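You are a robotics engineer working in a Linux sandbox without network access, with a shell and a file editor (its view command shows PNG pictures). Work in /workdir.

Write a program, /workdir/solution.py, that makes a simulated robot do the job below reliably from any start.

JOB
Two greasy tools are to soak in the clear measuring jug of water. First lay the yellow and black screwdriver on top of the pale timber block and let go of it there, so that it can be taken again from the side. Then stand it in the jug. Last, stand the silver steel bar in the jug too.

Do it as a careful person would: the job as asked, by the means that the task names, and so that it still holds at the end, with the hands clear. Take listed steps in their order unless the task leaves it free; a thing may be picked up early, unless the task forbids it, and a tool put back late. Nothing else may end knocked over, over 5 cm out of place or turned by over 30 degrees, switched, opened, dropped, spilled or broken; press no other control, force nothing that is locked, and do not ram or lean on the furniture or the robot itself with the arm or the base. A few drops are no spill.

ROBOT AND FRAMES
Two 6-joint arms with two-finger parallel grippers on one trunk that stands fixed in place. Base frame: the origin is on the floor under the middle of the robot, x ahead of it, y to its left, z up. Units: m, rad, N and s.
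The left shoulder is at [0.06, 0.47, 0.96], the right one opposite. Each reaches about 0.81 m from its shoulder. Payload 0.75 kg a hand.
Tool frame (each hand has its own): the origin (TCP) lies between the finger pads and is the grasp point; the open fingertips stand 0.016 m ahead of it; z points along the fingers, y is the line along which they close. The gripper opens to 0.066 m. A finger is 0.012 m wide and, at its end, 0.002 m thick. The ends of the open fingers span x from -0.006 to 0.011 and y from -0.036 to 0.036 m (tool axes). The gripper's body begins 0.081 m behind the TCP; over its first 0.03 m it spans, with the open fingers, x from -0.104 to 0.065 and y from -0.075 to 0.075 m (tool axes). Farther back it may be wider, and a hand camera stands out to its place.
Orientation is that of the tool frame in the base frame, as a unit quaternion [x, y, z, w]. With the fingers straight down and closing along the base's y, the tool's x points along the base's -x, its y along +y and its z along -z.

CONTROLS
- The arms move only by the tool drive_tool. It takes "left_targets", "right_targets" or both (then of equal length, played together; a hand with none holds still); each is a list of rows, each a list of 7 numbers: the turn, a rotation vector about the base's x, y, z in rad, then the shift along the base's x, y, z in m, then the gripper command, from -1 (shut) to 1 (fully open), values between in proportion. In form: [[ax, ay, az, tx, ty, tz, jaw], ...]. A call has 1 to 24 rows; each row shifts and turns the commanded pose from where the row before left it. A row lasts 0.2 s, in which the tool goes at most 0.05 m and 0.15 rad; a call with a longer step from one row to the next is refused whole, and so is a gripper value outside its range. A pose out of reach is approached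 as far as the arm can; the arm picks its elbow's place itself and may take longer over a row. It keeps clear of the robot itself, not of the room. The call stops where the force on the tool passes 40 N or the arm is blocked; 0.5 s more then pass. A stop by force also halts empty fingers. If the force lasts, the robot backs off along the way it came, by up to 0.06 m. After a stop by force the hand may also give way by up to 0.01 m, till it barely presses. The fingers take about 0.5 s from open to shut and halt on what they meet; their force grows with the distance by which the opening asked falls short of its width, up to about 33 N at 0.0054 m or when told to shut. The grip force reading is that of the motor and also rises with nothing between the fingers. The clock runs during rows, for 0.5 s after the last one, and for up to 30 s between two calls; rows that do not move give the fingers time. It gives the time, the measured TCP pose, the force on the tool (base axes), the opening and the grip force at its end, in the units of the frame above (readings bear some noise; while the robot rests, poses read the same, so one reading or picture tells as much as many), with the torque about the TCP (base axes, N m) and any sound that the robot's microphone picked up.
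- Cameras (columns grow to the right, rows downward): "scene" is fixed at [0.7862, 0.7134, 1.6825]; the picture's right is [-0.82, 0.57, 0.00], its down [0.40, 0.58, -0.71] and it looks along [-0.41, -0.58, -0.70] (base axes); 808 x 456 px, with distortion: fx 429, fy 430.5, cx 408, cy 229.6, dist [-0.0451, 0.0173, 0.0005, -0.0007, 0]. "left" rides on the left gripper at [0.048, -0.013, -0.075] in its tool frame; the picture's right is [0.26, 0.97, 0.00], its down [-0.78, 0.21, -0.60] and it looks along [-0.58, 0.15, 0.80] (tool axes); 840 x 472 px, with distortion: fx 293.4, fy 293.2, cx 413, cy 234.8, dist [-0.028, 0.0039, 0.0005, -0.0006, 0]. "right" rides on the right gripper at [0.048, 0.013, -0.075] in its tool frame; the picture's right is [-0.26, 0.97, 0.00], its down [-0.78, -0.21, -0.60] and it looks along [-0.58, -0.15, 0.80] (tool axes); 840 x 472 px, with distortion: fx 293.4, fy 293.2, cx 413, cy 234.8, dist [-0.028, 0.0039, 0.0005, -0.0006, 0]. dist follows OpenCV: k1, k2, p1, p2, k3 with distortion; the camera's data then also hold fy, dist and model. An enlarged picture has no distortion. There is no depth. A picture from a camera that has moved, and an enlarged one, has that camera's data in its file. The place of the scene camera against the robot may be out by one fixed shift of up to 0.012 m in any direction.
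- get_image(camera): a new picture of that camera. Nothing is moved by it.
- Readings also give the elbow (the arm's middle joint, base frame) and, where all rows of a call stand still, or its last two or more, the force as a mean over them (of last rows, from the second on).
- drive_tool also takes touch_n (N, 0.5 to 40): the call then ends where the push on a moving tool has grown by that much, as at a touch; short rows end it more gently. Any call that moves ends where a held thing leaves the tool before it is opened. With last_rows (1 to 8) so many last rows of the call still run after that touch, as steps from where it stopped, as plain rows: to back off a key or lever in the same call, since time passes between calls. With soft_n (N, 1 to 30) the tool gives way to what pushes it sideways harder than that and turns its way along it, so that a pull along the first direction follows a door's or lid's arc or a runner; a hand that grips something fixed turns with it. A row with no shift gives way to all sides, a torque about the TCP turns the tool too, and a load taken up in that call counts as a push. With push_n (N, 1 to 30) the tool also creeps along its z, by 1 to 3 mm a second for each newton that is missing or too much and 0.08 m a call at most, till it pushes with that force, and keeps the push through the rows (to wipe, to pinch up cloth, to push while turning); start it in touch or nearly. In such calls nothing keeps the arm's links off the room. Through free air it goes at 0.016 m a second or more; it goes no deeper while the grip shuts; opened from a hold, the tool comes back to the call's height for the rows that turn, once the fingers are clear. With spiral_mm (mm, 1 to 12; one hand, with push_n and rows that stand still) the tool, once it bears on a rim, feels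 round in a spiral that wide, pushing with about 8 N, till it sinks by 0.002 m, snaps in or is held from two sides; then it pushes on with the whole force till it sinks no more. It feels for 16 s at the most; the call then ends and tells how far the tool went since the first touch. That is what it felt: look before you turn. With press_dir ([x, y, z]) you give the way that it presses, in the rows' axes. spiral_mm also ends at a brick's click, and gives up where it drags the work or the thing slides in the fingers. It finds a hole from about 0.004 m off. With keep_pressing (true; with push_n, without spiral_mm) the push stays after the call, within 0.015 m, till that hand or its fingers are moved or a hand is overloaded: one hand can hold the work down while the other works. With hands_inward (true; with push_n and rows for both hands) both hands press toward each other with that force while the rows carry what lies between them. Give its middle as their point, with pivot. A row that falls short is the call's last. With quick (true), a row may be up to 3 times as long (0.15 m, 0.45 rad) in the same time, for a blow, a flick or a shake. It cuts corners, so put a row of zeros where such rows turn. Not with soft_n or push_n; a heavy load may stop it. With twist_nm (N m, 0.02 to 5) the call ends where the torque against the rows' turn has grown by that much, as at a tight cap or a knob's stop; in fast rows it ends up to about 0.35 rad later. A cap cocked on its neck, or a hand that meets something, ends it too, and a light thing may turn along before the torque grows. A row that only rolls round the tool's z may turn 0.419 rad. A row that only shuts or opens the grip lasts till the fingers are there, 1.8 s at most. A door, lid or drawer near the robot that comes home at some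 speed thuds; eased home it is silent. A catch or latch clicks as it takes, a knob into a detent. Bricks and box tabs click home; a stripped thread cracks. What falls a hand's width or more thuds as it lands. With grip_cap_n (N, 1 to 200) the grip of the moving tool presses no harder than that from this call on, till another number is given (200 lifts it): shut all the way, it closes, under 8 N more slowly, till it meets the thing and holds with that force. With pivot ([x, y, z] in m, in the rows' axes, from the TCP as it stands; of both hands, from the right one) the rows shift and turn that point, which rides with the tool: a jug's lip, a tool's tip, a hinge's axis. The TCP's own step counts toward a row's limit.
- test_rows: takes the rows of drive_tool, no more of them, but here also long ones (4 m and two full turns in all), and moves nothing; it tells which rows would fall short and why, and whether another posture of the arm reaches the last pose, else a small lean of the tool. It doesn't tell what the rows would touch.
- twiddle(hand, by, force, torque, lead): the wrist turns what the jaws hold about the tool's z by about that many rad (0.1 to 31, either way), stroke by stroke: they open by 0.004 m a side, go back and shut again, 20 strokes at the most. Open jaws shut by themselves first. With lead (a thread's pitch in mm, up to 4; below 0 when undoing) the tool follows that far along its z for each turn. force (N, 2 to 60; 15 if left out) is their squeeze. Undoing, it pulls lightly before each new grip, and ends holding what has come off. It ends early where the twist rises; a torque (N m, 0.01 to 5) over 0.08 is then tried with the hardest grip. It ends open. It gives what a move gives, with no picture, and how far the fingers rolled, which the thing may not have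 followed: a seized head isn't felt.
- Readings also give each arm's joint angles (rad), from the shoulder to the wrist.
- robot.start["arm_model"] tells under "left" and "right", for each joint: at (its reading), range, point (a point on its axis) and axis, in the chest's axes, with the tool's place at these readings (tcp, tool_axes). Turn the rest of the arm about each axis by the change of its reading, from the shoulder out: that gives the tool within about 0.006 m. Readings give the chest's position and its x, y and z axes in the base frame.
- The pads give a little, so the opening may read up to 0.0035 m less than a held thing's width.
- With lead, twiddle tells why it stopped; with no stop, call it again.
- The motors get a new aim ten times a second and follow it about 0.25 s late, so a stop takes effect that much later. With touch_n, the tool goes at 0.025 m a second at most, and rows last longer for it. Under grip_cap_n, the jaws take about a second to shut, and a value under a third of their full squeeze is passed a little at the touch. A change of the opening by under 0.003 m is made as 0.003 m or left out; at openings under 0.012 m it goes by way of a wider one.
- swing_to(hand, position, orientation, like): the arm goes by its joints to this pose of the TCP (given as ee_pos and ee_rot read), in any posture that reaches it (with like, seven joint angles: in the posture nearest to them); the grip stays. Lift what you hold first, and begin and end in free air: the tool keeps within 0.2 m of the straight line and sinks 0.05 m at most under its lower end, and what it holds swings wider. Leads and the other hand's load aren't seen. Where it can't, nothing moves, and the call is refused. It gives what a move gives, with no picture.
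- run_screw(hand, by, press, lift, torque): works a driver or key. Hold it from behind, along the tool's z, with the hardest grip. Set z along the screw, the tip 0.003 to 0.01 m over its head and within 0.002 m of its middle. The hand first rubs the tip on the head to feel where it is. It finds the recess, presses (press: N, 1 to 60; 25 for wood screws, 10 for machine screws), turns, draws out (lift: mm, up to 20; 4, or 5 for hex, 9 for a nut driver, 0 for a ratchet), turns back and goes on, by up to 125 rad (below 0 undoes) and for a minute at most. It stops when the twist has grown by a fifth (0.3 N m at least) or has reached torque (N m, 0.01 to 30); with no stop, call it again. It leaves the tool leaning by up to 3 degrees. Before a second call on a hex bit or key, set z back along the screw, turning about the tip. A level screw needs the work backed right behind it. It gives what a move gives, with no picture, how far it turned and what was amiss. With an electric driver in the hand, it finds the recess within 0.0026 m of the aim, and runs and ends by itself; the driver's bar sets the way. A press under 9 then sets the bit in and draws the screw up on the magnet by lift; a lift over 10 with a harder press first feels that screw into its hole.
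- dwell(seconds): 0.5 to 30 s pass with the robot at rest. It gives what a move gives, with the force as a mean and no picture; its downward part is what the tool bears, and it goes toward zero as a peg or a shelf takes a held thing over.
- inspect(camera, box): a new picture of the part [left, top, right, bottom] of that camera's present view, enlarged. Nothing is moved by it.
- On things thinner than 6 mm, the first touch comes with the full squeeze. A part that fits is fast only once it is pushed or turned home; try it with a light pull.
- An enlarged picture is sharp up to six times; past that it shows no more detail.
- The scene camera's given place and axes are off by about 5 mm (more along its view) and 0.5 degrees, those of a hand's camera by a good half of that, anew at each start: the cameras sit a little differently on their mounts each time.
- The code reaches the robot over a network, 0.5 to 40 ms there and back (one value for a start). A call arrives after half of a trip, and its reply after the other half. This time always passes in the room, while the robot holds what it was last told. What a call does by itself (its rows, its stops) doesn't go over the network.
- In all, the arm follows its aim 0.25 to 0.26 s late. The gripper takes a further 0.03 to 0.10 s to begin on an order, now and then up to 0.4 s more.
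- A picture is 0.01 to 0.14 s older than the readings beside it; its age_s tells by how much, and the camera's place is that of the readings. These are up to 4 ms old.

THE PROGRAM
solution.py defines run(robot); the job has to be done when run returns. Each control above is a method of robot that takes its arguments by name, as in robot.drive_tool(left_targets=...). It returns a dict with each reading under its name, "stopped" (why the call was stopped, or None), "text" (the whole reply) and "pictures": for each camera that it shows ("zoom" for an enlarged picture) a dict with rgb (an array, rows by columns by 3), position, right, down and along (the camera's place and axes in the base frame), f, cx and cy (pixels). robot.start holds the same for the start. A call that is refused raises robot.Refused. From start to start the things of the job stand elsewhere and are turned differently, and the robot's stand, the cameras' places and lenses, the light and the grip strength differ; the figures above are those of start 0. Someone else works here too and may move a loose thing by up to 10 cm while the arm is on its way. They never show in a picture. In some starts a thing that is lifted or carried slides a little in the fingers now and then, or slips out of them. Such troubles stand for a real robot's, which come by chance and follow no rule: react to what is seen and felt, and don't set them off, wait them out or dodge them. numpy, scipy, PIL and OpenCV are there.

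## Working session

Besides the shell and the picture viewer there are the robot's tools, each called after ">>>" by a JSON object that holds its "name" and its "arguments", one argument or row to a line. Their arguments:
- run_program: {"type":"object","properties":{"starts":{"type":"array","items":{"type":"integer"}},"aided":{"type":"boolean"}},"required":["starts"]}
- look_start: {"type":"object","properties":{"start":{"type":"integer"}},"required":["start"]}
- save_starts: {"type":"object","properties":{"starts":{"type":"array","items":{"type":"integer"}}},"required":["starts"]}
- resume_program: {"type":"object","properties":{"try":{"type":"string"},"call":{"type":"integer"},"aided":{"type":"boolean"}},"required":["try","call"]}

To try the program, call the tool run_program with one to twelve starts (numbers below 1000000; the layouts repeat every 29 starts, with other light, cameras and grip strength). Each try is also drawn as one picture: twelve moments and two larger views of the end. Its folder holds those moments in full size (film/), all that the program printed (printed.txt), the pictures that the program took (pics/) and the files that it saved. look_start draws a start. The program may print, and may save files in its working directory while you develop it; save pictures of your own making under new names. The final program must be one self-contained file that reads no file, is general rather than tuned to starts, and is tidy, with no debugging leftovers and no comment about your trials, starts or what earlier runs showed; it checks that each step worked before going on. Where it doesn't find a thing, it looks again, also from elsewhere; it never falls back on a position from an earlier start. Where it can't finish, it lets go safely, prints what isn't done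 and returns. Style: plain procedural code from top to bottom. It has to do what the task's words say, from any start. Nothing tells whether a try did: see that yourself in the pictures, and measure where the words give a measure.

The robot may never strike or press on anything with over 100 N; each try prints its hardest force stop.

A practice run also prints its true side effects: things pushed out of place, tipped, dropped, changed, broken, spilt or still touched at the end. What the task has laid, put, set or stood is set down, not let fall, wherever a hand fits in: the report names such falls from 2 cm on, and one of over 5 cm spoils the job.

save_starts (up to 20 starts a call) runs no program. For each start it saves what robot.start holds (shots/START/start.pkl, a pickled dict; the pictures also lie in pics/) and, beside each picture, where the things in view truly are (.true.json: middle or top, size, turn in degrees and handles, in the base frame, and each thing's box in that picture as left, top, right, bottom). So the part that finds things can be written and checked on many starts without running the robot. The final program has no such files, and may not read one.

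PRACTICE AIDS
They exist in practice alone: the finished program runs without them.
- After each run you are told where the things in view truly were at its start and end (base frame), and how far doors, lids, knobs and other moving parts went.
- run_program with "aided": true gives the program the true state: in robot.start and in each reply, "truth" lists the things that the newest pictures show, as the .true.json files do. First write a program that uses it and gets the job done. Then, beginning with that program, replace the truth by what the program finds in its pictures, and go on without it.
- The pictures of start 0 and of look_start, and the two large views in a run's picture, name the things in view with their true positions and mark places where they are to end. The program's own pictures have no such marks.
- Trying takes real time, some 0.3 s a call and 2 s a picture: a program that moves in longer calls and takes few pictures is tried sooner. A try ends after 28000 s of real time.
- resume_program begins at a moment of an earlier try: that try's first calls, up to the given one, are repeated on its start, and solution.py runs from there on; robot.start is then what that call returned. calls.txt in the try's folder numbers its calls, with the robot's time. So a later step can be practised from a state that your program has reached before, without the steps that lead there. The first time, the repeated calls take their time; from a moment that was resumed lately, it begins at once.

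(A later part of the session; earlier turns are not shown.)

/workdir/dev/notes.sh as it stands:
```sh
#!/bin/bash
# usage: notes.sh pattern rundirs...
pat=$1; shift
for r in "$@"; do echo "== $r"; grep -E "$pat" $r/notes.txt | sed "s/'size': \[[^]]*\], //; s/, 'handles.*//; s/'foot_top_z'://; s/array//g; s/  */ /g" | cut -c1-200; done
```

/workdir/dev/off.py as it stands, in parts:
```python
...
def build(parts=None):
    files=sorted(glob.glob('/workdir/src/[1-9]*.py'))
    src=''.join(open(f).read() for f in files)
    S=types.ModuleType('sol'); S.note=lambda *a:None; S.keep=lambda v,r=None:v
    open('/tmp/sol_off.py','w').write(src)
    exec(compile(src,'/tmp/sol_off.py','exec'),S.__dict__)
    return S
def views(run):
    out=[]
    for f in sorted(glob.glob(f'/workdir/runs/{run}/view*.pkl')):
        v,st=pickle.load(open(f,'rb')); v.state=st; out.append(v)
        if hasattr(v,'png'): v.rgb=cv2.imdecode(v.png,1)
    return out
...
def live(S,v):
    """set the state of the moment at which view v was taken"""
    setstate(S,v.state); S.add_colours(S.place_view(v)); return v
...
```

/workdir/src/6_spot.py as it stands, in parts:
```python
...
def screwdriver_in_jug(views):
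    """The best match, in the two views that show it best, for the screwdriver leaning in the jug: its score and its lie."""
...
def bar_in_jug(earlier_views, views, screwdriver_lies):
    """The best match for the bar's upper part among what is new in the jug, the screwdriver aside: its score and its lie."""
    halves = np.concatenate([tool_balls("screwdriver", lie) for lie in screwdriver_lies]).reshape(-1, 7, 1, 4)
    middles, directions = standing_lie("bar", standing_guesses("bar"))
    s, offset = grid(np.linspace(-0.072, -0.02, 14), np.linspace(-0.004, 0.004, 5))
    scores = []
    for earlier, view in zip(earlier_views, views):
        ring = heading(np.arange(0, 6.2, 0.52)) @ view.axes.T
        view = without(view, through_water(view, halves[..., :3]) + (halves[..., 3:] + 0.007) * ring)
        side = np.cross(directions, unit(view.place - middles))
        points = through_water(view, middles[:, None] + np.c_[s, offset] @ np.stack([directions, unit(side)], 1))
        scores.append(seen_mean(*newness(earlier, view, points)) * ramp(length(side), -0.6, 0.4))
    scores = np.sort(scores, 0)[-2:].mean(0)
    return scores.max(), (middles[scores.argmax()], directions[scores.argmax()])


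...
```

>>> {"name": "run_program", "arguments": {
  "starts": [110,134,140,141,143,116,119,121,122,126,129,142],
  "aided": true
}}

```text
start 110: the program ran to its end; ended at 410 s after 171 calls; force stops 0; side effects: none; picture: runs/019_start110/film.png
truly, at the start (base frame, m): cross screwdriver middle [0.302, 0.414, 0.875], turned -146.0 degrees; small pale timber block middle [0.302, -0.03, 0.92], turned 96.0 degrees; measuring jug middle [0.58, -0.052, 0.932], turned -69.0 degrees; extension bar middle [0.302, -0.204, 0.869], turned 12.0 degrees; conveyor start button middle [0.532, 0.27, 0.929], slid to -0.0 (shut 0.0, open 0.004); conveyor stop button middle [0.532, 0.228, 0.929], slid to -0.0 (shut 0.0, open 0.004); jog button middle [0.532, 0.186, 0.929], slid to -0.0 (shut 0.0, open 0.004); syringe plunger middle [0.63, 0.572, 0.876], slid to -0.0 (shut 0.0, open 0.066)
truly, at the end (base frame, m): cross screwdriver middle [0.587, -0.069, 0.964], turned 99.0 degrees; small pale timber block middle [0.302, -0.03, 0.92], turned 96.0 degrees; measuring jug middle [0.58, -0.052, 0.932], turned -68.0 degrees; extension bar middle [0.556, -0.017, 0.937], turned -54.0 degrees; conveyor start button middle [0.532, 0.27, 0.929], slid to -0.0 (shut 0.0, open 0.004); syringe plunger middle [0.63, 0.572, 0.876], slid to -0.0 (shut 0.0, open 0.066); syringe plunger middle [0.633, 0.603, 0.876], slid to -0.0 (shut 0.0, open 0.066); conveyor stop button middle [0.532, 0.228, 0.929], slid to -0.0 (shut 0.0, open 0.004); syringe middle [0.651, 0.571, 0.875], turned -98.0 degrees; syringe plunger middle [0.636, 0.631, 0.876], slid to -0.0 (shut 0.0, open 0.066)
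truly, parts that move: conveyor start button slides from 0 (shut) to 4 (open) mm: -0 at the start, -0 to -0 on the way, -0 at the end; conveyor stop button slides from 0 (shut) to 4 (open) mm: -0 at the start, -0 to -0 on the way, -0 at the end; jog button slides from 0 (shut) to 4 (open) mm: -0 at the start, -0 to -0 on the way, -0 at the end; syringe plunger slides from 0 (shut) to 66 (open) mm: -0 at the start, -0 to -0 on the way, -0 at the end; counter zero button slides from 0 (shut) to 4 (open) mm: -0 at the start, -0 to -0 on the way, -0 at the end; line main switch turns from 0 (shut) to 90 (open) degrees: 90 at the start, 90 to 90 on the way, 90 at the end; speed dial turns from 0 (shut) to 100 (open) degrees: 50 at the start, 50 to 50 on the way, 50 at the end; conveyor emergency stop slides from 0 (shut) to 8 (open) mm: 0 at the start, 0 to 0 on the way, 0 at the end
trouble: the screwdriver is no longer where it was

start 134: the program ran to its end; ended at 379 s after 154 calls; force stops 0; side effects: none; picture: runs/019_start134/film.png
truly, at the start (base frame, m): cross screwdriver middle [0.484, 0.278, 0.875], turned 155.0 degrees; small pale timber block middle [0.439, 0.005, 0.92], turned 2.0 degrees; measuring jug middle [0.688, -0.129, 0.932], turned 125.0 degrees; extension bar middle [0.477, -0.288, 0.869], turned 14.0 degrees
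truly, at the end (base frame, m): cross screwdriver middle [0.677, -0.145, 0.952], turned -48.0 degrees; small pale timber block middle [0.439, 0.005, 0.92], turned 2.0 degrees; measuring jug middle [0.688, -0.129, 0.932], turned 125.0 degrees; extension bar middle [0.699, -0.158, 0.928], turned 26.0 degrees
truly, parts that move: conveyor start button slides from 0 (shut) to 4 (open) mm: -0 at the start, -0 to -0 on the way, -0 at the end; conveyor stop button slides from 0 (shut) to 4 (open) mm: -0 at the start, -0 to -0 on the way, -0 at the end; jog button slides from 0 (shut) to 4 (open) mm: -0 at the start, -0 to -0 on the way, -0 at the end; counter zero button slides from 0 (shut) to 4 (open) mm: -0 at the start, -0 to -0 on the way, -0 at the end; line main switch turns from 0 (shut) to 90 (open) degrees: 90 at the start, 90 to 90 on the way, 90 at the end; speed dial turns from 0 (shut) to 100 (open) degrees: 50 at the start, 50 to 50 on the way, 50 at the end; conveyor emergency stop slides from 0 (shut) to 8 (open) mm: 0 at the start, 0 to 0 on the way, 0 at the end; loading table right drawer slides from 0 (shut) to 340 (open) mm: 0 at the start, 0 to 0 on the way, 0 at the end

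start 140: the program ran to its end; ended at 886 s after 381 calls; force stops 0; side effects: none; picture: runs/019_start140/film.png
truly, at the start (base frame, m): cross screwdriver middle [0.381, 0.33, 0.875], turned -5.0 degrees; small pale timber block middle [0.343, 0.135, 0.92], turned 101.0 degrees; measuring jug middle [0.589, -0.036, 0.932], turned -156.0 degrees; extension bar middle [0.465, -0.256, 0.869], turned 4.0 degrees; conveyor start button middle [0.532, 0.32, 0.929], slid to -0.0 (shut 0.0, open 0.004); conveyor stop button middle [0.532, 0.278, 0.929], slid to -0.0 (shut 0.0, open 0.004); jog button middle [0.532, 0.236, 0.929], slid to -0.0 (shut 0.0, open 0.004); counter zero button middle [0.532, 0.194, 0.929], slid to -0.0 (shut 0.0, open 0.004)
truly, at the end (base frame, m): cross screwdriver middle [0.595, -0.026, 0.953], turned 21.0 degrees; small pale timber block middle [0.343, 0.135, 0.92], turned 101.0 degrees; measuring jug middle [0.589, -0.036, 0.932], turned -156.0 degrees; extension bar middle [0.6, -0.057, 0.932], turned 7.0 degrees; conveyor start button middle [0.532, 0.32, 0.929], slid to -0.0 (shut 0.0, open 0.004); conveyor stop button middle [0.532, 0.278, 0.929], slid to -0.0 (shut 0.0, open 0.004); jog button middle [0.532, 0.236, 0.929], slid to -0.0 (shut 0.0, open 0.004)
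truly, parts that move: conveyor start button slides from 0 (shut) to 4 (open) mm: -0 at the start, -0 to -0 on the way, -0 at the end; conveyor stop button slides from 0 (shut) to 4 (open) mm: -0 at the start, -0 to -0 on the way, -0 at the end; jog button slides from 0 (shut) to 4 (open) mm: -0 at the start, -0 to -0 on the way, -0 at the end; counter zero button slides from 0 (shut) to 4 (open) mm: -0 at the start, -0 to -0 on the way, -0 at the end; line main switch turns from 0 (shut) to 90 (open) degrees: 90 at the start, 90 to 90 on the way, 90 at the end; speed dial turns from 0 (shut) to 100 (open) degrees: 50 at the start, 50 to 50 on the way, 50 at the end; conveyor emergency stop slides from 0 (shut) to 8 (open) mm: 0 at the start, 0 to 0 on the way, 0 at the end; loading table right drawer slides from 0 (shut) to 340 (open) mm: 0 at the start, 0 to 0 on the way, 0 at the end
trouble: the screwdriver slipped out of the fingers
trouble: the bar is not to be seen in the jug
trouble: the bar is not to be found
trouble: the bar is not to be found
trouble: the bar is not to be found
Not done: standing the bar in the jug (the bar is not to be found).

start 141: the program ran to its end; ended at 506 s after 224 calls; force stops 0; side effects: none; picture: runs/019_start141/film.png
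truly, at the start (base frame, m): cross screwdriver middle [0.418, 0.389, 0.875], turned 48.0 degrees; small pale timber block middle [0.358, 0.105, 0.92], turned -124.0 degrees; measuring jug middle [0.602, -0.009, 0.932], turned 67.0 degrees; extension bar middle [0.4, -0.251, 0.869], turned -158.0 degrees; line main switch middle [0.588, 0.142, 0.932], turned to 90.0 degrees (shut 0.0, open 90.0); counter zero button middle [0.582, 0.194, 0.929], slid to -0.0 (shut 0.0, open 0.004); jog button middle [0.582, 0.236, 0.929], slid to -0.0 (shut 0.0, open 0.004); conveyor stop button middle [0.582, 0.278, 0.929], slid to -0.0 (shut 0.0, open 0.004)
truly, at the end (base frame, m): cross screwdriver middle [0.584, -0.035, 0.949], turned 82.0 degrees; small pale timber block middle [0.358, 0.105, 0.92], turned -124.0 degrees; measuring jug middle [0.602, -0.009, 0.932], turned 67.0 degrees; extension bar middle [0.562, -0.022, 0.936], turned 79.0 degrees; conveyor start button middle [0.582, 0.32, 0.929], slid to -0.0 (shut 0.0, open 0.004); conveyor stop button middle [0.582, 0.278, 0.929], slid to -0.0 (shut 0.0, open 0.004)
truly, parts that move: line main switch turns from 0 (shut) to 90 (open) degrees: 90 at the start, 90 to 90 on the way, 90 at the end; counter zero button slides from 0 (shut) to 4 (open) mm: -0 at the start, -0 to -0 on the way, -0 at the end; jog button slides from 0 (shut) to 4 (open) mm: -0 at the start, -0 to -0 on the way, -0 at the end; conveyor stop button slides from 0 (shut) to 4 (open) mm: -0 at the start, -0 to -0 on the way, -0 at the end; conveyor start button slides from 0 (shut) to 4 (open) mm: -0 at the start, -0 to -0 on the way, -0 at the end; speed dial turns from 0 (shut) to 100 (open) degrees: 50 at the start, 50 to 50 on the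 way, 50 at the end; conveyor emergency stop slides from 0 (shut) to 8 (open) mm: 0 at the start, 0 to 0 on the way, 0 at the end; loading table right drawer slides from 0 (shut) to 340 (open) mm: 0 at the start, 0 to 0 on the way, 0 at the end
trouble: the bar slipped out of the fingers

start 143: the program ran to its end; ended at 497 s after 208 calls; force stops 0; side effects: none; picture: runs/019_start143/film.png
truly, at the start (base frame, m): cross screwdriver middle [0.454, 0.338, 0.875], turned -60.0 degrees; small pale timber block middle [0.405, -0.036, 0.92], turned 100.0 degrees; measuring jug middle [0.691, -0.133, 0.932], turned -144.0 degrees; extension bar middle [0.394, -0.319, 0.869], turned -110.0 degrees; conveyor stop button middle [0.632, 0.128, 0.929], slid to -0.0 (shut 0.0, open 0.004)
truly, at the end (base frame, m): cross screwdriver middle [0.684, -0.131, 0.955], turned -63.0 degrees; small pale timber block middle [0.405, -0.036, 0.92], turned 100.0 degrees; measuring jug middle [0.691, -0.133, 0.932], turned -144.0 degrees; extension bar middle [0.704, -0.138, 0.927], turned 24.0 degrees
truly, parts that move: conveyor stop button slides from 0 (shut) to 4 (open) mm: -0 at the start, -0 to -0 on the way, -0 at the end; conveyor start button slides from 0 (shut) to 4 (open) mm: -0 at the start, -0 to -0 on the way, -0 at the end; jog button slides from 0 (shut) to 4 (open) mm: -0 at the start, -0 to -0 on the way, -0 at the end; counter zero button slides from 0 (shut) to 4 (open) mm: -0 at the start, -0 to -0 on the way, -0 at the end; line main switch turns from 0 (shut) to 90 (open) degrees: 90 at the start, 90 to 90 on the way, 90 at the end; speed dial turns from 0 (shut) to 100 (open) degrees: 50 at the start, 50 to 50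 on the way, 50 at the end; loading table right drawer slides from 0 (shut) to 340 (open) mm: 0 at the start, 0 to 0 on the way, 0 at the end; conveyor emergency stop slides from 0 (shut) to 8 (open) mm: 0 at the start, 0 to 0 on the way, 0 at the end
trouble: the screwdriver is no longer where it was

start 116: the program ran to its end; ended at 388 s after 162 calls; force stops 0; side effects: none; picture: runs/019_start116/film.png
truly, at the start (base frame, m): cross screwdriver middle [0.505, 0.441, 0.875], turned -62.0 degrees; small pale timber block middle [0.353, 0.15, 0.92], turned -97.0 degrees; measuring jug middle [0.54, -0.005, 0.932], turned 74.0 degrees; extension bar middle [0.423, -0.23, 0.869], turned 161.0 degrees; counter zero button middle [0.582, 0.194, 0.929], slid to -0.0 (shut 0.0, open 0.004); jog button middle [0.582, 0.236, 0.929], slid to -0.0 (shut 0.0, open 0.004); line main switch middle [0.588, 0.142, 0.932], turned to 90.0 degrees (shut 0.0, open 90.0); conveyor stop button middle [0.582, 0.278, 0.929], slid to -0.0 (shut 0.0, open 0.004); conveyor start button middle [0.582, 0.32, 0.929], slid to -0.0 (shut 0.0, open 0.004)
truly, at the end (base frame, m): cross screwdriver middle [0.522, -0.027, 0.951], turned -26.0 degrees; small pale timber block middle [0.353, 0.15, 0.92], turned -97.0 degrees; measuring jug middle [0.54, -0.005, 0.932], turned 75.0 degrees; extension bar middle [0.558, -0.029, 0.936], turned 125.0 degrees; conveyor start button middle [0.582, 0.32, 0.929], slid to -0.0 (shut 0.0, open 0.004); conveyor stop button middle [0.582, 0.278, 0.929], slid to -0.0 (shut 0.0, open 0.004)
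truly, parts that move: counter zero button slides from 0 (shut) to 4 (open) mm: -0 at the start, -0 to -0 on the way, -0 at the end; jog button slides from 0 (shut) to 4 (open) mm: -0 at the start, -0 to -0 on the way, -0 at the end; line main switch turns from 0 (shut) to 90 (open) degrees: 90 at the start, 90 to 90 on the way, 90 at the end; conveyor stop button slides from 0 (shut) to 4 (open) mm: -0 at the start, -0 to -0 on the way, -0 at the end; conveyor start button slides from 0 (shut) to 4 (open) mm: -0 at the start, -0 to -0 on the way, -0 at the end; speed dial turns from 0 (shut) to 100 (open) degrees: 50 at the start, 50 to 50 on the way, 50 at the end; conveyor emergency stop slides from 0 (shut) to 8 (open) mm: 0 at the start, 0 to 0 on the way, 0 at the end; loading table right drawer slides from 0 (shut) to 340 (open) mm: 0 at the start, 0 to 0 on the way, 0 at the end

start 119: the program ran to its end; ended at 519 s after 227 calls; force stops 1, the hardest at 40 N; side effects: none; picture: runs/019_start119/film.png
truly, at the start (base frame, m): cross screwdriver middle [0.558, 0.274, 0.875], turned -106.0 degrees; small pale timber block middle [0.373, 0.068, 0.92], turned 68.0 degrees; measuring jug middle [0.597, -0.147, 0.932], turned 38.0 degrees; extension bar middle [0.328, -0.202, 0.869], turned -75.0 degrees
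truly, at the end (base frame, m): cross screwdriver middle [0.58, -0.161, 0.951], turned 33.0 degrees; small pale timber block middle [0.373, 0.068, 0.92], turned 68.0 degrees; measuring jug middle [0.597, -0.147, 0.932], turned 38.0 degrees; extension bar middle [0.596, -0.15, 0.928], turned -78.0 degrees
truly, parts that move: conveyor start button slides from 0 (shut) to 4 (open) mm: -0 at the start, -0 to -0 on the way, -0 at the end; conveyor stop button slides from 0 (shut) to 4 (open) mm: -0 at the start, -0 to -0 on the way, -0 at the end; jog button slides from 0 (shut) to 4 (open) mm: -0 at the start, -0 to -0 on the way, -0 at the end; counter zero button slides from 0 (shut) to 4 (open) mm: -0 at the start, -0 to -0 on the way, -0 at the end; line main switch turns from 0 (shut) to 90 (open) degrees: 90 at the start, 90 to 90 on the way, 90 at the end; loading table right drawer slides from 0 (shut) to 340 (open) mm: 0 at the start, 0 to 0 on the way, 0 at the end; speed dial turns from 0 (shut) to 100 (open) degrees: 50 at the start, 50 to 50 on the way, 50 at the end; conveyor emergency stop slides from 0 (shut) to 8 (open) mm: 0 at the start, 0 to 0 on the way, 0 at the end

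start 121: the program ran to its end; ended at 360 s after 153 calls; force stops 0; side effects: none; picture: runs/019_start121/film.png
truly, at the start (base frame, m): cross screwdriver middle [0.42, 0.439, 0.875], turned -24.0 degrees; small pale timber block middle [0.301, 0.043, 0.92], turned -90.0 degrees; measuring jug middle [0.492, -0.018, 0.932], turned 15.0 degrees; extension bar middle [0.276, -0.277, 0.869], turned 164.0 degrees; conveyor stop button middle [0.532, 0.228, 0.929], slid to -0.0 (shut 0.0, open 0.004); jog button middle [0.532, 0.186, 0.929], slid to -0.0 (shut 0.0, open 0.004); conveyor start button middle [0.532, 0.27, 0.929], slid to -0.0 (shut 0.0, open 0.004); counter zero button middle [0.532, 0.144, 0.929], slid to -0.0 (shut 0.0, open 0.004); line main switch middle [0.538, 0.092, 0.932], turned to 90.0 degrees (shut 0.0, open 90.0); speed dial middle [0.617, 0.16, 0.933], turned to 50.0 degrees (shut 0.0, open 100.0); conveyor emergency stop middle [0.63, 0.092, 0.951], slid to 0.0 (shut 0.0, open 0.008)
truly, at the end (base frame, m): cross screwdriver middle [0.5, -0.041, 0.963], turned 136.0 degrees; small pale timber block middle [0.301, 0.043, 0.92], turned -90.0 degrees; measuring jug middle [0.492, -0.018, 0.932], turned 15.0 degrees; extension bar middle [0.484, -0.001, 0.937], turned -142.0 degrees; conveyor start button middle [0.532, 0.27, 0.929], slid to -0.0 (shut 0.0, open 0.004); conveyor stop button middle [0.532, 0.228, 0.929], slid to -0.0 (shut 0.0, open 0.004)
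truly, parts that move: conveyor stop button slides from 0 (shut) to 4 (open) mm: -0 at the start, -0 to -0 on the way, -0 at the end; jog button slides from 0 (shut) to 4 (open) mm: -0 at the start, -0 to -0 on the way, -0 at the end; conveyor start button slides from 0 (shut) to 4 (open) mm: -0 at the start, -0 to -0 on the way, -0 at the end; counter zero button slides from 0 (shut) to 4 (open) mm: -0 at the start, -0 to -0 on the way, -0 at the end; line main switch turns from 0 (shut) to 90 (open) degrees: 90 at the start, 90 to 90 on the way, 90 at the end; speed dial turns from 0 (shut) to 100 (open) degrees: 50 at the start, 50 to 50 on the way, 50 at the end; conveyor emergency stop slides from 0 (shut) to 8 (open) mm: 0 at the start, 0 to 0 on the way, 0 at the end; syringe plunger slides from 0 (shut) to 66 (open) mm: -0 at the start, -0 to -0 on the way, -0 at the end

start 122: the program did not end by itself; ended at 171 s after 85 calls; force stops 0; side effects: screwdriver is still touched; picture: runs/019_start122/film.png
truly, at the start (base frame, m): cross screwdriver middle [0.368, 0.228, 0.875], turned -171.0 degrees; small pale timber block middle [0.331, 0.075, 0.92], turned 5.0 degrees; measuring jug middle [0.581, -0.203, 0.932], turned 81.0 degrees; extension bar middle [0.302, -0.283, 0.869], turned 127.0 degrees; line main switch middle [0.538, 0.042, 0.932], turned to 90.0 degrees (shut 0.0, open 90.0); conveyor start button middle [0.532, 0.22, 0.929], slid to -0.0 (shut 0.0, open 0.004); counter zero button middle [0.532, 0.094, 0.929], slid to -0.0 (shut 0.0, open 0.004)
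truly, at the end (base frame, m): cross screwdriver middle [0.332, 0.068, 1.058], turned 11.0 degrees; small pale timber block middle [0.331, 0.075, 0.92], turned 5.0 degrees; measuring jug middle [0.581, -0.203, 0.932], turned 81.0 degrees; extension bar middle [0.302, -0.283, 0.869], turned 127.0 degrees; counter zero button middle [0.532, 0.094, 0.929], slid to -0.0 (shut 0.0, open 0.004); line main switch middle [0.538, 0.042, 0.932], turned to 90.0 degrees (shut 0.0, open 90.0); jog button middle [0.532, 0.136, 0.929], slid to -0.0 (shut 0.0, open 0.004); conveyor stop button middle [0.532, 0.178, 0.929], slid to -0.0 (shut 0.0, open 0.004); conveyor start button middle [0.532, 0.22, 0.929], slid to -0.0 (shut 0.0, open 0.004); speed dial middle [0.617, 0.11, 0.933], turned to 50.0 degrees (shut 0.0, open 100.0); conveyor emergency stop middle [0.63, 0.042, 0.951], slid to 0.0 (shut 0.0, open 0.008)
truly, parts that move: line main switch turns from 0 (shut) to 90 (open) degrees: 90 at the start, 90 to 90 on the way, 90 at the end; conveyor start button slides from 0 (shut) to 4 (open) mm: -0 at the start, -0 to -0 on the way, -0 at the end; counter zero button slides from 0 (shut) to 4 (open) mm: -0 at the start, -0 to -0 on the way, -0 at the end; syringe plunger slides from 0 (shut) to 66 (open) mm: -0 at the start, -0 to -0 on the way, -0 at the end; conveyor stop button slides from 0 (shut) to 4 (open) mm: -0 at the start, -0 to -0 on the way, -0 at the end; jog button slides from 0 (shut) to 4 (open) mm: -0 at the start, -0 to -0 on the way, -0 at the end; speed dial turns from 0 (shut) to 100 (open) degrees: 50 at the start, 50 to 50 on the way, 50 at the end; conveyor emergency stop slides from 0 (shut) to 8 (open) mm: 0 at the start, 0 to 0 on the way, 0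 at the end
trouble: the screwdriver slipped out of the fingers

start 126: the program did not end by itself; ended at 317 s after 139 calls; force stops 0; side effects: extension bar is still touched; picture: runs/019_start126/film.png
truly, at the start (base frame, m): cross screwdriver middle [0.515, 0.32, 0.875], turned -92.0 degrees; small pale timber block middle [0.338, 0.052, 0.92], turned 95.0 degrees; measuring jug middle [0.564, -0.128, 0.932], turned 6.0 degrees; extension bar middle [0.541, -0.265, 0.869], turned 21.0 degrees; conveyor start button middle [0.582, 0.27, 0.929], slid to -0.0 (shut 0.0, open 0.004)
truly, at the end (base frame, m): cross screwdriver middle [0.537, -0.126, 0.949], turned 14.0 degrees; small pale timber block middle [0.338, 0.052, 0.92], turned 95.0 degrees; measuring jug middle [0.564, -0.128, 0.932], turned 6.0 degrees; extension bar middle [0.552, -0.125, 1.101], turned 37.0 degrees; jog button middle [0.582, 0.186, 0.929], slid to -0.0 (shut 0.0, open 0.004); conveyor stop button middle [0.582, 0.228, 0.929], slid to -0.0 (shut 0.0, open 0.004); counter zero button middle [0.582, 0.144, 0.929], slid to -0.0 (shut 0.0, open 0.004); conveyor start button middle [0.582, 0.27, 0.929], slid to -0.0 (shut 0.0, open 0.004); line main switch middle [0.588, 0.092, 0.932], turned to 90.0 degrees (shut 0.0, open 90.0); speed dial middle [0.667, 0.16, 0.933], turned to 50.0 degrees (shut 0.0, open 100.0); conveyor emergency stop middle [0.68, 0.092, 0.951], slid to 0.0 (shut 0.0, open 0.008); rubber stamp middle [0.85, 0.01, 0.899], turned -80.0 degrees; sponge middle [0.87, -0.13, 0.876]
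truly, parts that move: conveyor start button slides from 0 (shut) to 4 (open) mm: -0 at the start, -0 to -0 on the way, -0 at the end; conveyor stop button slides from 0 (shut) to 4 (open) mm: -0 at the start, -0 to -0 on the way, -0 at the end; jog button slides from 0 (shut) to 4 (open) mm: -0 at the start, -0 to -0 on the way, -0 at the end; counter zero button slides from 0 (shut) to 4 (open) mm: -0 at the start, -0 to -0 on the way, -0 at the end; line main switch turns from 0 (shut) to 90 (open) degrees: 90 at the start, 90 to 90 on the way, 90 at the end; speed dial turns from 0 (shut) to 100 (open) degrees: 50 at the start, 50 to 50 on the way, 50 at the end; loading table right drawer slides from 0 (shut) to 340 (open) mm: 0 at the start, 0 to 0 on the way, 0 at the end; conveyor emergency stop slides from 0 (shut) to 8 (open) mm: 0 at the start, 0 to 0 on the way, 0 at the end

start 129: the program ran to its end; ended at 356 s after 150 calls; force stops 0; side effects: none; picture: runs/019_start129/film.png
truly, at the start (base frame, m): cross screwdriver middle [0.269, 0.242, 0.875], turned 85.0 degrees; small pale timber block middle [0.332, -0.013, 0.92], turned -98.0 degrees; measuring jug middle [0.557, -0.115, 0.932], turned -98.0 degrees; extension bar middle [0.28, -0.246, 0.869], turned 142.0 degrees; conveyor start button middle [0.532, 0.27, 0.929], slid to -0.0 (shut 0.0, open 0.004); conveyor stop button middle [0.532, 0.228, 0.929], slid to -0.0 (shut 0.0, open 0.004)
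truly, at the end (base frame, m): cross screwdriver middle [0.549, -0.103, 0.952], turned -16.0 degrees; small pale timber block middle [0.332, -0.013, 0.92], turned -98.0 degrees; measuring jug middle [0.557, -0.115, 0.932], turned -98.0 degrees; extension bar middle [0.59, -0.1, 0.938], turned 154.0 degrees; conveyor start button middle [0.532, 0.27, 0.929], slid to -0.0 (shut 0.0, open 0.004); syringe plunger middle [0.63, 0.571, 0.876], slid to -0.0 (shut 0.0, open 0.066); conveyor stop button middle [0.532, 0.228, 0.929], slid to -0.0 (shut 0.0, open 0.004); syringe plunger middle [0.633, 0.603, 0.876], slid to -0.0 (shut 0.0, open 0.066); syringe middle [0.651, 0.571, 0.875], turned -98.0 degrees
truly, parts that move: conveyor start button slides from 0 (shut) to 4 (open) mm: -0 at the start, -0 to -0 on the way, -0 at the end; conveyor stop button slides from 0 (shut) to 4 (open) mm: -0 at the start, -0 to -0 on the way, -0 at the end; syringe plunger slides from 0 (shut) to 66 (open) mm: -0 at the start, -0 to -0 on the way, -0 at the end; jog button slides from 0 (shut) to 4 (open) mm: -0 at the start, -0 to -0 on the way, -0 at the end; counter zero button slides from 0 (shut) to 4 (open) mm: -0 at the start, -0 to -0 on the way, -0 at the end; line main switch turns from 0 (shut) to 90 (open) degrees: 90 at the start, 90 to 90 on the way, 90 at the end; speed dial turns from 0 (shut) to 100 (open) degrees: 50 at the start, 50 to 50 on the way, 50 at the end; conveyor emergency stop slides from 0 (shut) to 8 (open) mm: 0 at the start, 0 to 0 on the way, 0 at the end

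start 142: the program ran to its end; ended at 464 s after 202 calls; force stops 0; side effects: none; picture: runs/019_start142/film.png
truly, at the start (base frame, m): cross screwdriver middle [0.398, 0.412, 0.875], turned 162.0 degrees; small pale timber block middle [0.335, 0.209, 0.92], turned 34.0 degrees; measuring jug middle [0.538, -0.17, 0.932], turned -71.0 degrees; extension bar middle [0.331, -0.248, 0.869], turned -143.0 degrees; counter zero button middle [0.532, 0.194, 0.929], slid to -0.0 (shut 0.0, open 0.004); jog button middle [0.532, 0.236, 0.929], slid to -0.0 (shut 0.0, open 0.004); line main switch middle [0.538, 0.142, 0.932], turned to 90.0 degrees (shut 0.0, open 90.0); conveyor stop button middle [0.532, 0.278, 0.929], slid to -0.0 (shut 0.0, open 0.004); conveyor start button middle [0.532, 0.32, 0.929], slid to -0.0 (shut 0.0, open 0.004); speed dial middle [0.617, 0.21, 0.933], turned to 50.0 degrees (shut 0.0, open 100.0); conveyor emergency stop middle [0.63, 0.142, 0.951], slid to 0.0 (shut 0.0, open 0.008)
truly, at the end (base frame, m): cross screwdriver middle [0.507, -0.142, 0.96], turned -6.0 degrees; small pale timber block middle [0.335, 0.209, 0.92], turned 33.0 degrees; measuring jug middle [0.538, -0.17, 0.932], turned -71.0 degrees; extension bar middle [0.556, -0.148, 0.937], turned -112.0 degrees; conveyor start button middle [0.532, 0.32, 0.929], slid to -0.0 (shut 0.0, open 0.004); conveyor stop button middle [0.532, 0.278, 0.929], slid to -0.0 (shut 0.0, open 0.004); jog button middle [0.532, 0.236, 0.929], slid to -0.0 (shut 0.0, open 0.004)
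truly, parts that move: counter zero button slides from 0 (shut) to 4 (open) mm: -0 at the start, -0 to -0 on the way, -0 at the end; jog button slides from 0 (shut) to 4 (open) mm: -0 at the start, -0 to -0 on the way, -0 at the end; line main switch turns from 0 (shut) to 90 (open) degrees: 90 at the start, 90 to 90 on the way, 90 at the end; conveyor stop button slides from 0 (shut) to 4 (open) mm: -0 at the start, -0 to -0 on the way, -0 at the end; conveyor start button slides from 0 (shut) to 4 (open) mm: -0 at the start, -0 to -0 on the way, -0 at the end; speed dial turns from 0 (shut) to 100 (open) degrees: 50 at the start, 50 to 50 on the way, 50 at the end; conveyor emergency stop slides from 0 (shut) to 8 (open) mm: 0 at the start, 0 to 0 on the way, 0 at the end; syringe plunger slides from 0 (shut) to 66 (open) mm: -0 at the start, -0 to -0 on the way, -0 at the end
trouble: the screwdriver is no longer where it was
```

```bash
cd /workdir; for s in 122 126; do echo == $s; cat runs/019_start$s/printed.txt | tail -20; tail -8 runs/019_start$s/notes.txt | cut -c1-200; tail -4 runs/019_start$s/calls.txt | cut -c1-200; ls -la --time-style=full-iso runs/019_start$s | tail -4; done; df -h /workdir /tmp; free -m; du -sh runs
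```

```text
== 122
trouble: the screwdriver slipped out of the fingers
 150.4   view 29 best 0.42 at 3 0; as was 0.38
 150.4   view 30 best 0.49 at 7 0; as was 0.27
 150.4 hold 3 0 margin 0.50 screwdriver #30 score 0.86 [0.363 0.241 0.913] [-0.898 -0.437 -0.041] ERR [ 3.2 -4.2  1.1] yaw 4 {'size': [0.204, 0.034, 0.031], 'tilt': 101, 'foot_top_z': [0.886, 0.939], 
 150.4 set_down screwdriver cost 0.5 (array([0.33 , 0.077, 0.995]), array([ 0.966,  0.258, -0.   ])) 
 156.4 travel right miss 2.0 [0.253 0.132 1.163 1.146 1.676 1.477]
 170.8 travel left miss 2.9 [-1.043  0.4    1.002 -0.007  1.741 -1.306]
 170.8   settle [ 0.  -2.7  1. ] dq [ -3.  10. -19.  -1.   8.  -2.] way [-1.  1. -1. -1. -1. -1.] trim [0. 0. 0. 0. 0. 0.]
 170.8   view 33 best 0.38 at 9 0; as was 0.32
82 170.8 s drive_tool
83 170.8 s get_image
84 170.9 s inspect
85 171.1 s get_image
-rw-r--r--  1 agent agent  546636 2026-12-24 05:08:50.160934959 +0000 view032.pkl
-rw-r--r--  1 agent agent  508491 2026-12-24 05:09:07.046574494 +0000 view033.pkl
-rw-r--r--  1 agent agent  539527 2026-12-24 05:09:08.630095225 +0000 view034.pkl
-rw-r--r--  1 agent agent  593168 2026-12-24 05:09:10.596220812 +0000 view035.pkl
== 126
 293.3   view 53 best 0.70 at 10 0; as was 0.53
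 293.3   view 54 best 0.13 at 26 24; as was 0.06
 293.3 hold 2 0 margin 0.50 bar #54 score 0.66 [ 0.539 -0.271  0.904] [ 0.929  0.37  -0.032] ERR [-3.6  1.6 -3.1] yaw 1 {'size': [0.15, 0.018, 0.019], 'tilt': 0, 'foot_top_z': [0.897, 0.916]}
 293.3 set_down bar cost 2.9 (array([ 0.581, -0.147,  0.936]), array([-0.21 , -0.153, -0.966])) [ 0.627 -0.001 -0.027  0.084  0.015 -0.609  0.323  0.016]
 308.0 travel left miss 3.7 [-0.298  0.082  1.433 -1.213  0.978 -2.522]
 316.2 travel right miss 2.7 [ 0.837  0.283  1.205 -0.945  0.949 -1.951]
 316.2   settle [ 0.6  0.8 -2.6] dq [-1.  6. -7. 12.  4. -6.] way [ 1.  1. -1. -1.  1. -1.] trim [0. 0. 0. 0. 0. 0.]
 316.2   view 57 best 0.41 at 0 24; as was 0.36
136 316.2 s drive_tool
137 316.2 s get_image
138 316.4 s inspect
139 316.6 s get_image
-rw-r--r--  1 agent agent  468990 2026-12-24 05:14:44.471942428 +0000 view056.pkl
-rw-r--r--  1 agent agent  496429 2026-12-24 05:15:02.032186631 +0000 view057.pkl
-rw-r--r--  1 agent agent  468316 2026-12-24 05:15:03.743127536 +0000 view058.pkl
-rw-r--r--  1 agent agent  520901 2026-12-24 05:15:06.180524808 +0000 view059.pkl
Filesystem      Size  Used Avail Use% Mounted on
/dev/vda        252G  6.5G   75G   8% /
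/dev/vda        252G  6.5G   75G   8% /
               total        used        free      shared  buff/cache   available
Mem:            3984         376        3195          13         642        3608
Swap:              0           0           0
4.9G	runs
```

```bash
cd /workdir; dev/notes.sh 'standing|STOP|TROUBLE' runs/019_* | cut -c1-150
```

```text
== runs/019_start110
 85.4 TROUBLE the screwdriver is no longer where it was
 278.9 standing screwdriver #51 score 0.66 [ 0.582 -0.069 0.965] [ 0.023 0.165 -0.986] ERR [ 2.5 -0.5 0.6] yaw -19 {'tilt': 93, [0.86, 1.068]
 410.0 standing screwdriver #72 score 0.65 [ 0.582 -0.069 0.965] [ 0.031 0.162 -0.986] ERR [ 3.1 -0.4 0.6] yaw -20 {'tilt': 94, [0.86, 1.068]
 410.0 standing bar #72 score 0.87 [ 0.544 -0.01 0.938] [ 0.101 -0.155 -0.983] ERR [-4.1 6.7 0.7] yaw -3 {'tilt': 86, [0.862, 1.012]}
== runs/019_start116
 262.1 standing screwdriver #47 score 0.85 [ 0.522 -0.03 0.952] [ 0.461 -0.195 -0.866] ERR [1.7 1.6 1.3] yaw 4 {'tilt': 116, [0.851, 1.051]
 388.4 standing screwdriver #68 score 0.79 [ 0.522 -0.03 0.952] [ 0.461 -0.19 -0.867] ERR [1.6 1.1 1.4] yaw 4 {'tilt': 116, [0.851, 1.051]
 388.4 standing bar #68 score 0.92 [ 0.551 -0.033 0.933] [-0.242 0.295 -0.925] ERR [-5.1 0.5 -2.7] yaw 4 {'tilt': 96, [0.862, 1.011]}
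== runs/019_start119
 280.3 standing screwdriver #56 score 0.77 [ 0.577 -0.168 0.95 ] [ 0.463 0.272 -0.844] ERR [-5.9 -4.5 -1.9] yaw -1 {'tilt': 60, [0.857, 1.047]
 423.7 STOP right stopped in row 1 (right hand): the force on the tool passed its limit at 40 N (the readings are from after the stop); the commanded 
 518.7 standing screwdriver #100 score 0.73 [ 0.578 -0.166 0.949] [ 0.441 0.331 -0.834] ERR [-5.3 -2.3 -1.9] yaw 4 {'tilt': 64, [0.856, 1.047]
 518.7 standing bar #100 score 0.83 [ 0.594 -0.136 0.935] [ 0.091 -0.318 -0.944] ERR [-4.5 16.7 6.8] yaw 4 {'tilt': 86, [0.861, 0.995]}
== runs/019_start121
 258.1 standing screwdriver #47 score 0.86 [ 0.504 -0.044 0.963] [-0.144 0.185 -0.972] ERR [3.9 1. 0.1] yaw -9 {'tilt': 90, [0.86, 1.067]
 360.4 standing screwdriver #65 score 0.84 [ 0.504 -0.043 0.963] [-0.151 0.185 -0.971] ERR [4.3 0.8 0. ] yaw -7 {'tilt': 90, [0.86, 1.066]
 360.4 standing bar #65 score 0.99 [0.486 0.001 0.934] [-0.314 -0.133 -0.94 ] ERR [ 3.1 4.3 -2.5] yaw -15 {'tilt': 68, [0.863, 1.01]}
== runs/019_start122
 105.8 STOP left stopped in row 4 (left hand): the held thing left the tool; the commanded pose is now the measured one [0.389 0.268 0.937] [-0.6, -0.
 107.3 TROUBLE the screwdriver slipped out of the fingers
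== runs/019_start126
 264.9 standing screwdriver #47 score 0.85 [ 0.537 -0.134 0.949] [ 0.54 0.079 -0.838] ERR [-1.3 -0.8 0.5] yaw -6 {'tilt': 99, [0.852, 1.047]
== runs/019_start129
 254.3 standing screwdriver #47 score 0.80 [ 0.541 -0.102 0.954] [ 0.443 -0.18 -0.878] ERR [-1. -1.9 1.6] yaw -6 {'tilt': 102, [0.852, 1.052]
 355.5 standing screwdriver #65 score 0.73 [ 0.541 -0.102 0.954] [ 0.45 -0.162 -0.878] ERR [-0.7 -1.8 1.6] yaw -4 {'tilt': 102, [0.852, 1.052]
 355.5 standing bar #65 score 0.91 [ 0.583 -0.095 0.936] [-0.214 0.174 -0.961] ERR [-0. 1.7 -1.9] yaw -13 {'tilt': 90, [0.863, 1.013]}
== runs/019_start134
 260.8 standing screwdriver #47 score 0.71 [ 0.668 -0.14 0.96 ] [ 0.264 -0.202 -0.943] ERR [4.5 0.3 1.2] yaw 3 {'tilt': 106, [0.856, 1.062]
 379.2 standing screwdriver #65 score 0.67 [ 0.679 -0.143 0.956] [ 0.308 -0.31 -0.9 ] ERR [3. 1.6 3.8] yaw 3 {'tilt': 114, [0.851, 1.052]
 379.2 standing bar #65 score 0.64 [ 0.706 -0.149 0.927] [ 0.445 0.31 -0.84 ] ERR [ 8.9 8.2 -1. ] yaw 9 {'tilt': 122, [0.859, 0.997]}
== runs/019_start140
 96.5 STOP left stopped in row 7 (left hand): the held thing left the tool; the commanded pose is now the measured one [0.349 0.333 0.92 ] [-4.9, 2.0,
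 98.0 TROUBLE the screwdriver slipped out of the fingers
 281.4 standing screwdriver #51 score 0.87 [ 0.601 -0.038 0.953] [ 0.472 0.129 -0.872] ERR [ 0.1 -7.6 -0. ] yaw -7 {'tilt': 80, [0.855, 1.051]
 391.9 standing screwdriver #69 score 0.84 [ 0.601 -0.037 0.952] [ 0.484 0.141 -0.864] ERR [-0.2 -7.8 -0.9] yaw -5 {'tilt': 81, [0.855, 1.051]
 391.9 standing bar #69 score 0.40 [ 0.634 -0.047 0.93 ] [-0.15 -0.45 -0.88] ERR [28.6 14.1 -2. ] yaw -115 {'tilt': 115, [0.859, 1.004]}
 391.9 TROUBLE the bar is not to be seen in the jug
 414.6 standing screwdriver #72 score 0.84 [ 0.601 -0.037 0.952] [ 0.486 0.136 -0.863] ERR [-0.2 -7.7 -0.9] yaw -5 {'tilt': 81, [0.855, 1.051]
 414.6 standing bar #72 score 0.41 [ 0.635 -0.046 0.93 ] [-0.15 -0.45 -0.88] ERR [28.7 14.2 -2. ] yaw -115 {'tilt': 115, [0.859, 1.004]}
 566.4 TROUBLE the bar is not to be found
 588.0 standing screwdriver #105 score 0.84 [ 0.601 -0.037 0.952] [ 0.491 0.138 -0.86 ] ERR [ 0.2 -7.3 -1.3] yaw -5 {'tilt': 81, [0.855, 1.051]
 588.0 standing bar #105 score 0.44 [ 0.634 -0.047 0.93 ] [-0.15 -0.45 -0.88] ERR [28.6 14.1 -2. ] yaw -115 {'tilt': 115, [0.859, 1.004]}
 721.5 TROUBLE the bar is not to be found
 743.0 standing screwdriver #137 score 0.84 [ 0.601 -0.037 0.952] [ 0.481 0.138 -0.866] ERR [ 0.1 -7.7 -0.7] yaw -5 {'tilt': 81, [0.855, 1.051]
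 743.0 standing bar #137 score 0.44 [ 0.634 -0.047 0.93 ] [-0.15 -0.45 -0.88] ERR [28.6 13.9 -2. ] yaw -115 {'tilt': 115, [0.859, 1.004]}
 877.7 TROUBLE the bar is not to be found
== runs/019_start141
 238.4 standing screwdriver #56 score 0.82 [ 0.583 -0.036 0.956] [ 0.088 0.431 -0.898] ERR [-1.6 0.8 6.6] yaw -5 {'tilt': 119, [0.851, 1.047]
 277.3 STOP right stopped in row 5 (right hand): the held thing left the tool; the commanded pose is now the measured one [ 0.428 -0.201 0.919] [-2.1,
 282.5 TROUBLE the bar slipped out of the fingers
 506.0 standing screwdriver #101 score 0.80 [ 0.583 -0.036 0.955] [ 0.089 0.443 -0.892] ERR [-1.4 1.4 6. ] yaw -3 {'tilt': 119, [0.851, 1.047]
 506.0 standing bar #101 score 0.91 [ 0.565 -0.032 0.937] [ 0.208 0.103 -0.973] ERR [ 3. -8. 1.] yaw -53 {'tilt': 67, [0.864, 1.009]}
== runs/019_start142
 84.1 TROUBLE the screwdriver is no longer where it was
 281.1 standing screwdriver #51 score 0.73 [ 0.506 -0.15 0.961] [ 0.288 -0.08 -0.954] ERR [-0.8 -4.7 1.3] yaw -9 {'tilt': 105, [0.857, 1.063]
 463.8 standing screwdriver #84 score 0.72 [ 0.508 -0.148 0.96 ] [ 0.329 -0.037 -0.944] ERR [ 0.6 -2.4 0.3] yaw -0 {'tilt': 106, [0.856, 1.063]
 463.8 standing bar #84 score 0.93 [ 0.555 -0.145 0.936] [-0.13 -0.227 -0.965] ERR [-1.3 6.6 -0.6] yaw -8 {'tilt': 67, [0.863, 1.01]}
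== runs/019_start143
 101.1 TROUBLE the screwdriver is no longer where it was
 295.8 standing screwdriver #51 score 0.78 [ 0.687 -0.126 0.955] [ 0.24 -0.389 -0.889] ERR [-1.8 3.8 -0.3] yaw 5 {'tilt': 77, [0.856, 1.054]
 497.2 standing screwdriver #84 score 0.70 [ 0.686 -0.125 0.955] [ 0.234 -0.383 -0.894] ERR [-2.8 4.7 0.2] yaw 4 {'tilt': 77, [0.856, 1.054]
 497.2 standing bar #84 score 0.81 [ 0.697 -0.136 0.933] [ 0.342 0.191 -0.92 ] ERR [-11.6 1.2 6. ] yaw 5 {'tilt': 123, [0.859, 0.996]}
```

View /workdir/pics/a.png

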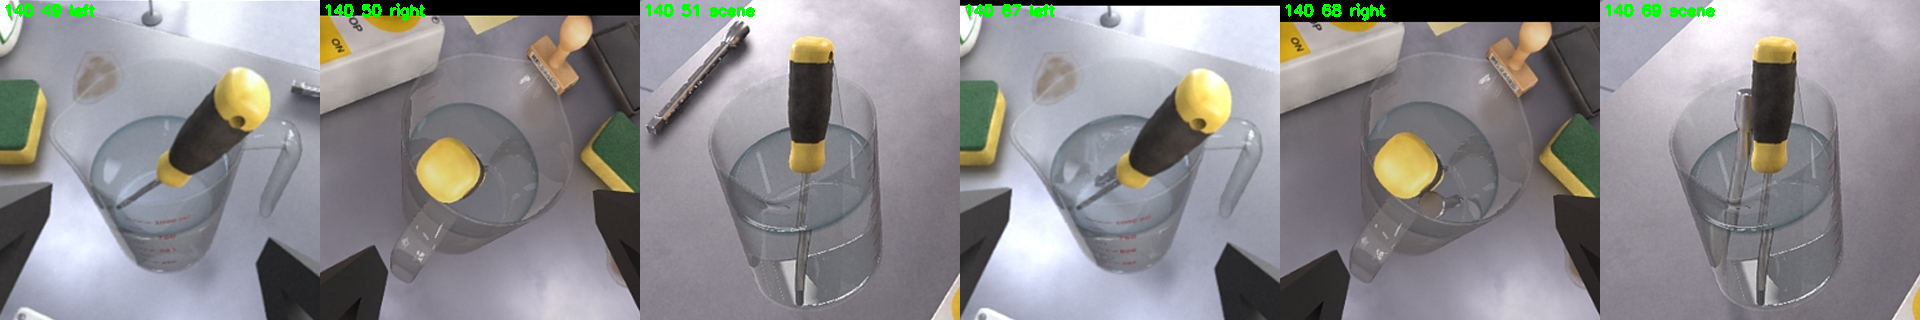

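```bash
cd /workdir/dev; cat > t_stand.py <<'EOF'
from off import *
S=build(); W=S.W
for run in sys.argv[1:]:
  run=os.path.basename(run); vs=views(run)
  a=[v for v in vs if v.tag=="standing screwdriver"][:3]; b=[v for v in vs if v.tag=="standing bar"]
  if len(b)<3: continue
  for v in a: live(S,v)
  sa=S.screwdriver_in_jug(a)
  for v in b[:6]: live(S,v)
  sb=S.screwdriver_in_jug(b[:3])
  r=S.bar_in_jug(a,b[:3],[sa[1],sb[1]])
  print(run,'driver %.2f %.2f bar %.2f'%(sa[0],sb[0],r[0]),[round(float(S.bar_in_jug([x],[y],[sa[1],sb[1]])[0]),2) for x,y in zip(a,b)], 'neg %.2f'%S.bar_in_jug(b[:3],b[3:6],[sb[1]])[0] if len(b)>5 else '',
    [round(float(S.bar_in_jug([x],[y],[sb[1]])[0]),2) for x,y in zip(b,b[3:6])])
EOF
python t_stand.py ../runs/019_*; sed -i 's/(halves\[..., 3:\] + 0.007)/(halves[..., 3:] + 0.002)/' ../src/6_spot.py; python t_stand.py ../runs/019_*; cd ..; grep -n -B12 -A12 STOP runs/019_start119/notes.txt | cut -c1-260
```

```text
019_start110 driver 0.66 0.66 bar 0.87 [0.88, 1.0, 0.99]  []
019_start116 driver 0.85 0.78 bar 0.92 [0.91, 1.0, 0.93]  []
019_start119 driver 0.78 0.73 bar 0.84 [0.97, 0.81, 0.72]  []
019_start121 driver 0.86 0.84 bar 1.00 [1.0, 1.0, 1.0]  []
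019_start129 driver 0.80 0.73 bar 0.90 [0.92, 1.0, 0.84]  []
019_start134 driver 0.71 0.68 bar 0.65 [0.83, 0.54, 0.82]  []
019_start140 driver 0.87 0.84 bar 0.40 [0.69, 0.57, 0.39] neg 0.15 [0.05, 0.3, 0.0]
019_start141 driver 0.82 0.80 bar 0.89 [1.0, 0.79, 0.89]  []
019_start142 driver 0.73 0.72 bar 0.94 [0.98, 0.78, 1.0]  []
019_start143 driver 0.78 0.70 bar 0.80 [0.92, 0.85, 0.86]  []
019_start110 driver 0.66 0.66 bar 0.87 [0.88, 1.0, 0.99]  []
019_start116 driver 0.85 0.78 bar 0.92 [0.91, 0.99, 0.94]  []
019_start119 driver 0.78 0.73 bar 0.84 [0.97, 0.81, 0.7]  []
019_start121 driver 0.86 0.84 bar 0.98 [1.0, 1.0, 0.98]  []
019_start129 driver 0.80 0.73 bar 0.96 [0.92, 1.0, 0.99]  []
019_start134 driver 0.71 0.68 bar 0.72 [0.99, 0.78, 0.83]  []
019_start140 driver 0.87 0.84 bar 0.45 [0.73, 0.57, 0.58] neg 0.15 [0.12, 0.3, 0.0]
019_start141 driver 0.82 0.80 bar 0.97 [1.0, 0.84, 0.96]  []
019_start142 driver 0.73 0.72 bar 0.94 [0.98, 0.78, 1.0]  []
019_start143 driver 0.78 0.70 bar 0.86 [0.95, 0.91, 0.83]  []
151- 405.4 travel right miss 0.9 [ 0.835  0.215  1.372 -0.195  1.378 -2.297]
152- 405.4 close bar #84 score 1.22 [ 0.429 -0.151  0.868] [ 0.175  0.984 -0.   ] ERR [-0.4  0.3 -1. ] yaw -0 {'size': [0.15, 0.018, 0.019], 'tilt': 0, 'foot_top_z': [0.86, 0.879]}
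153- 405.4 take right bar cost 4.3 (array([-0.045, -0.   ,  0.05 ]), array([-0.766, -0.   ,  0.643]))
154- 414.6 travel right miss 2.0 [ 0.251  0.112  2.066  0.886  0.855 -1.711]
155- 415.7 pregrasp bar #85 score 0.55 [ 0.429 -0.151  0.868] [ 0.175  0.984 -0.   ] ERR [-0.4  0.3 -1. ] yaw -0 {'size': [0.15, 0.018, 0.019], 'tilt': 0, 'foot_top_z': [0.86, 0.879]}
156- 417.4   settle [-0.1  0.2  0.3] dq [-0. -1.  3.  7. -1. -6.] way [ 1.  1. -1.  1. -1. -1.] trim [0. 0. 0. 0. 0. 0.]
157- 417.4 pregrasp bar #86 score 0.59 [ 0.429 -0.151  0.868] [ 0.175  0.984 -0.   ] ERR [-0.4  0.3 -1. ] yaw -0 {'size': [0.15, 0.018, 0.019], 'tilt': 0, 'foot_top_z': [0.86, 0.879]}
158- 419.3   settle [ 1.5 -0.7  3.3] dq [ -5.  -7.   3.  14.  -1. -11.] way [ 1.  1. -1.  1. -1. -1.] trim [0. 0. 0. 0. 0. 0.]
159- 420.2   settle [ 1.8 -0.5  3.2] dq [-2. -7. -0.  3. -3.  1.] way [ 1.  1. -1. -1. -1.  1.] trim [-2. -4.  2.  7. -0. -6.]
160- 421.1   settle [ 1.7 -0.3  3.2] dq [-2. -5. -5. -6.  2.  4.] way [ 1.  1. -1. -1.  1.  1.] trim [-4. -7.  2.  8. -2. -5.]
161- 422.0   settle [ 1.8 -0.5  3.1] dq [-4. -5. -2.  3.  2.  2.] way [ 1.  1.  1.  1. -1. -1.] trim [ -4. -10.  -1.   5.  -0.  -3.]
162- 422.9 at grasp [ 1.843 -0.531  3.098] [5.0, -5.9, 18.4]
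163: 423.7 STOP right stopped in row 1 (right hand): the force on the tool passed its limit at 40 N (the readings are from after the stop); the commanded pose is now the measured one [ 0.418 -0.216  0.881] [-1.3, 0.9, 0.1]
164- 426.3 gripped 0.017 [-0.042 -0.     0.053] [-0.763 -0.     0.646] [-7.0, -3.0, 4.4]
165- 435.2 travel left miss 1.3 [-1.717  0.58   1.007  0.953  1.405 -2.171]
166- 435.2   view 87 best 0.40 at -2 0; as was 0.40
167- 435.2   view 88 best 0.22 at 0 -80; as was 0.21
168- 435.2   view 89 best 0.14 at 0 16; as was 0.07
169- 435.2 hold 0 0 margin 0.64 bar #89 score 0.67 [ 0.426 -0.152  0.894] [ 0.16   0.987 -0.023] ERR [-0.5 -1.9 -2.1] yaw 1 {'size': [0.15, 0.018, 0.019], 'tilt': 1, 'foot_top_z': [0.886, 0.907]}
170- 435.2 set_down bar cost 2.8 (array([ 0.619, -0.159,  0.935]), array([-0.123, -0.302, -0.945])) [ 1.183  0.012 -0.03   0.09   0.01  -0.269  0.301  0.02 ]
171- 446.9 travel left miss 2.6 [-0.306  0.17   1.309 -1.178  0.957 -2.579]
172- 455.3 travel right miss 2.1 [ 0.724  0.349  1.045 -0.623  0.913 -2.527]
173- 455.3   settle [-1.2 -0.5 -1.6] dq [ 1. -3.  7. -0.  3.  6.] way [ 1.  1. -1. -1.  1. -1.] trim [0. 0. 0. 0. 0. 0.]
174- 455.3   view 92 best 0.37 at 0 0; as was 0.37
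175- 455.3   new  92 best 0.99 at 0 0; as was 0.99
```

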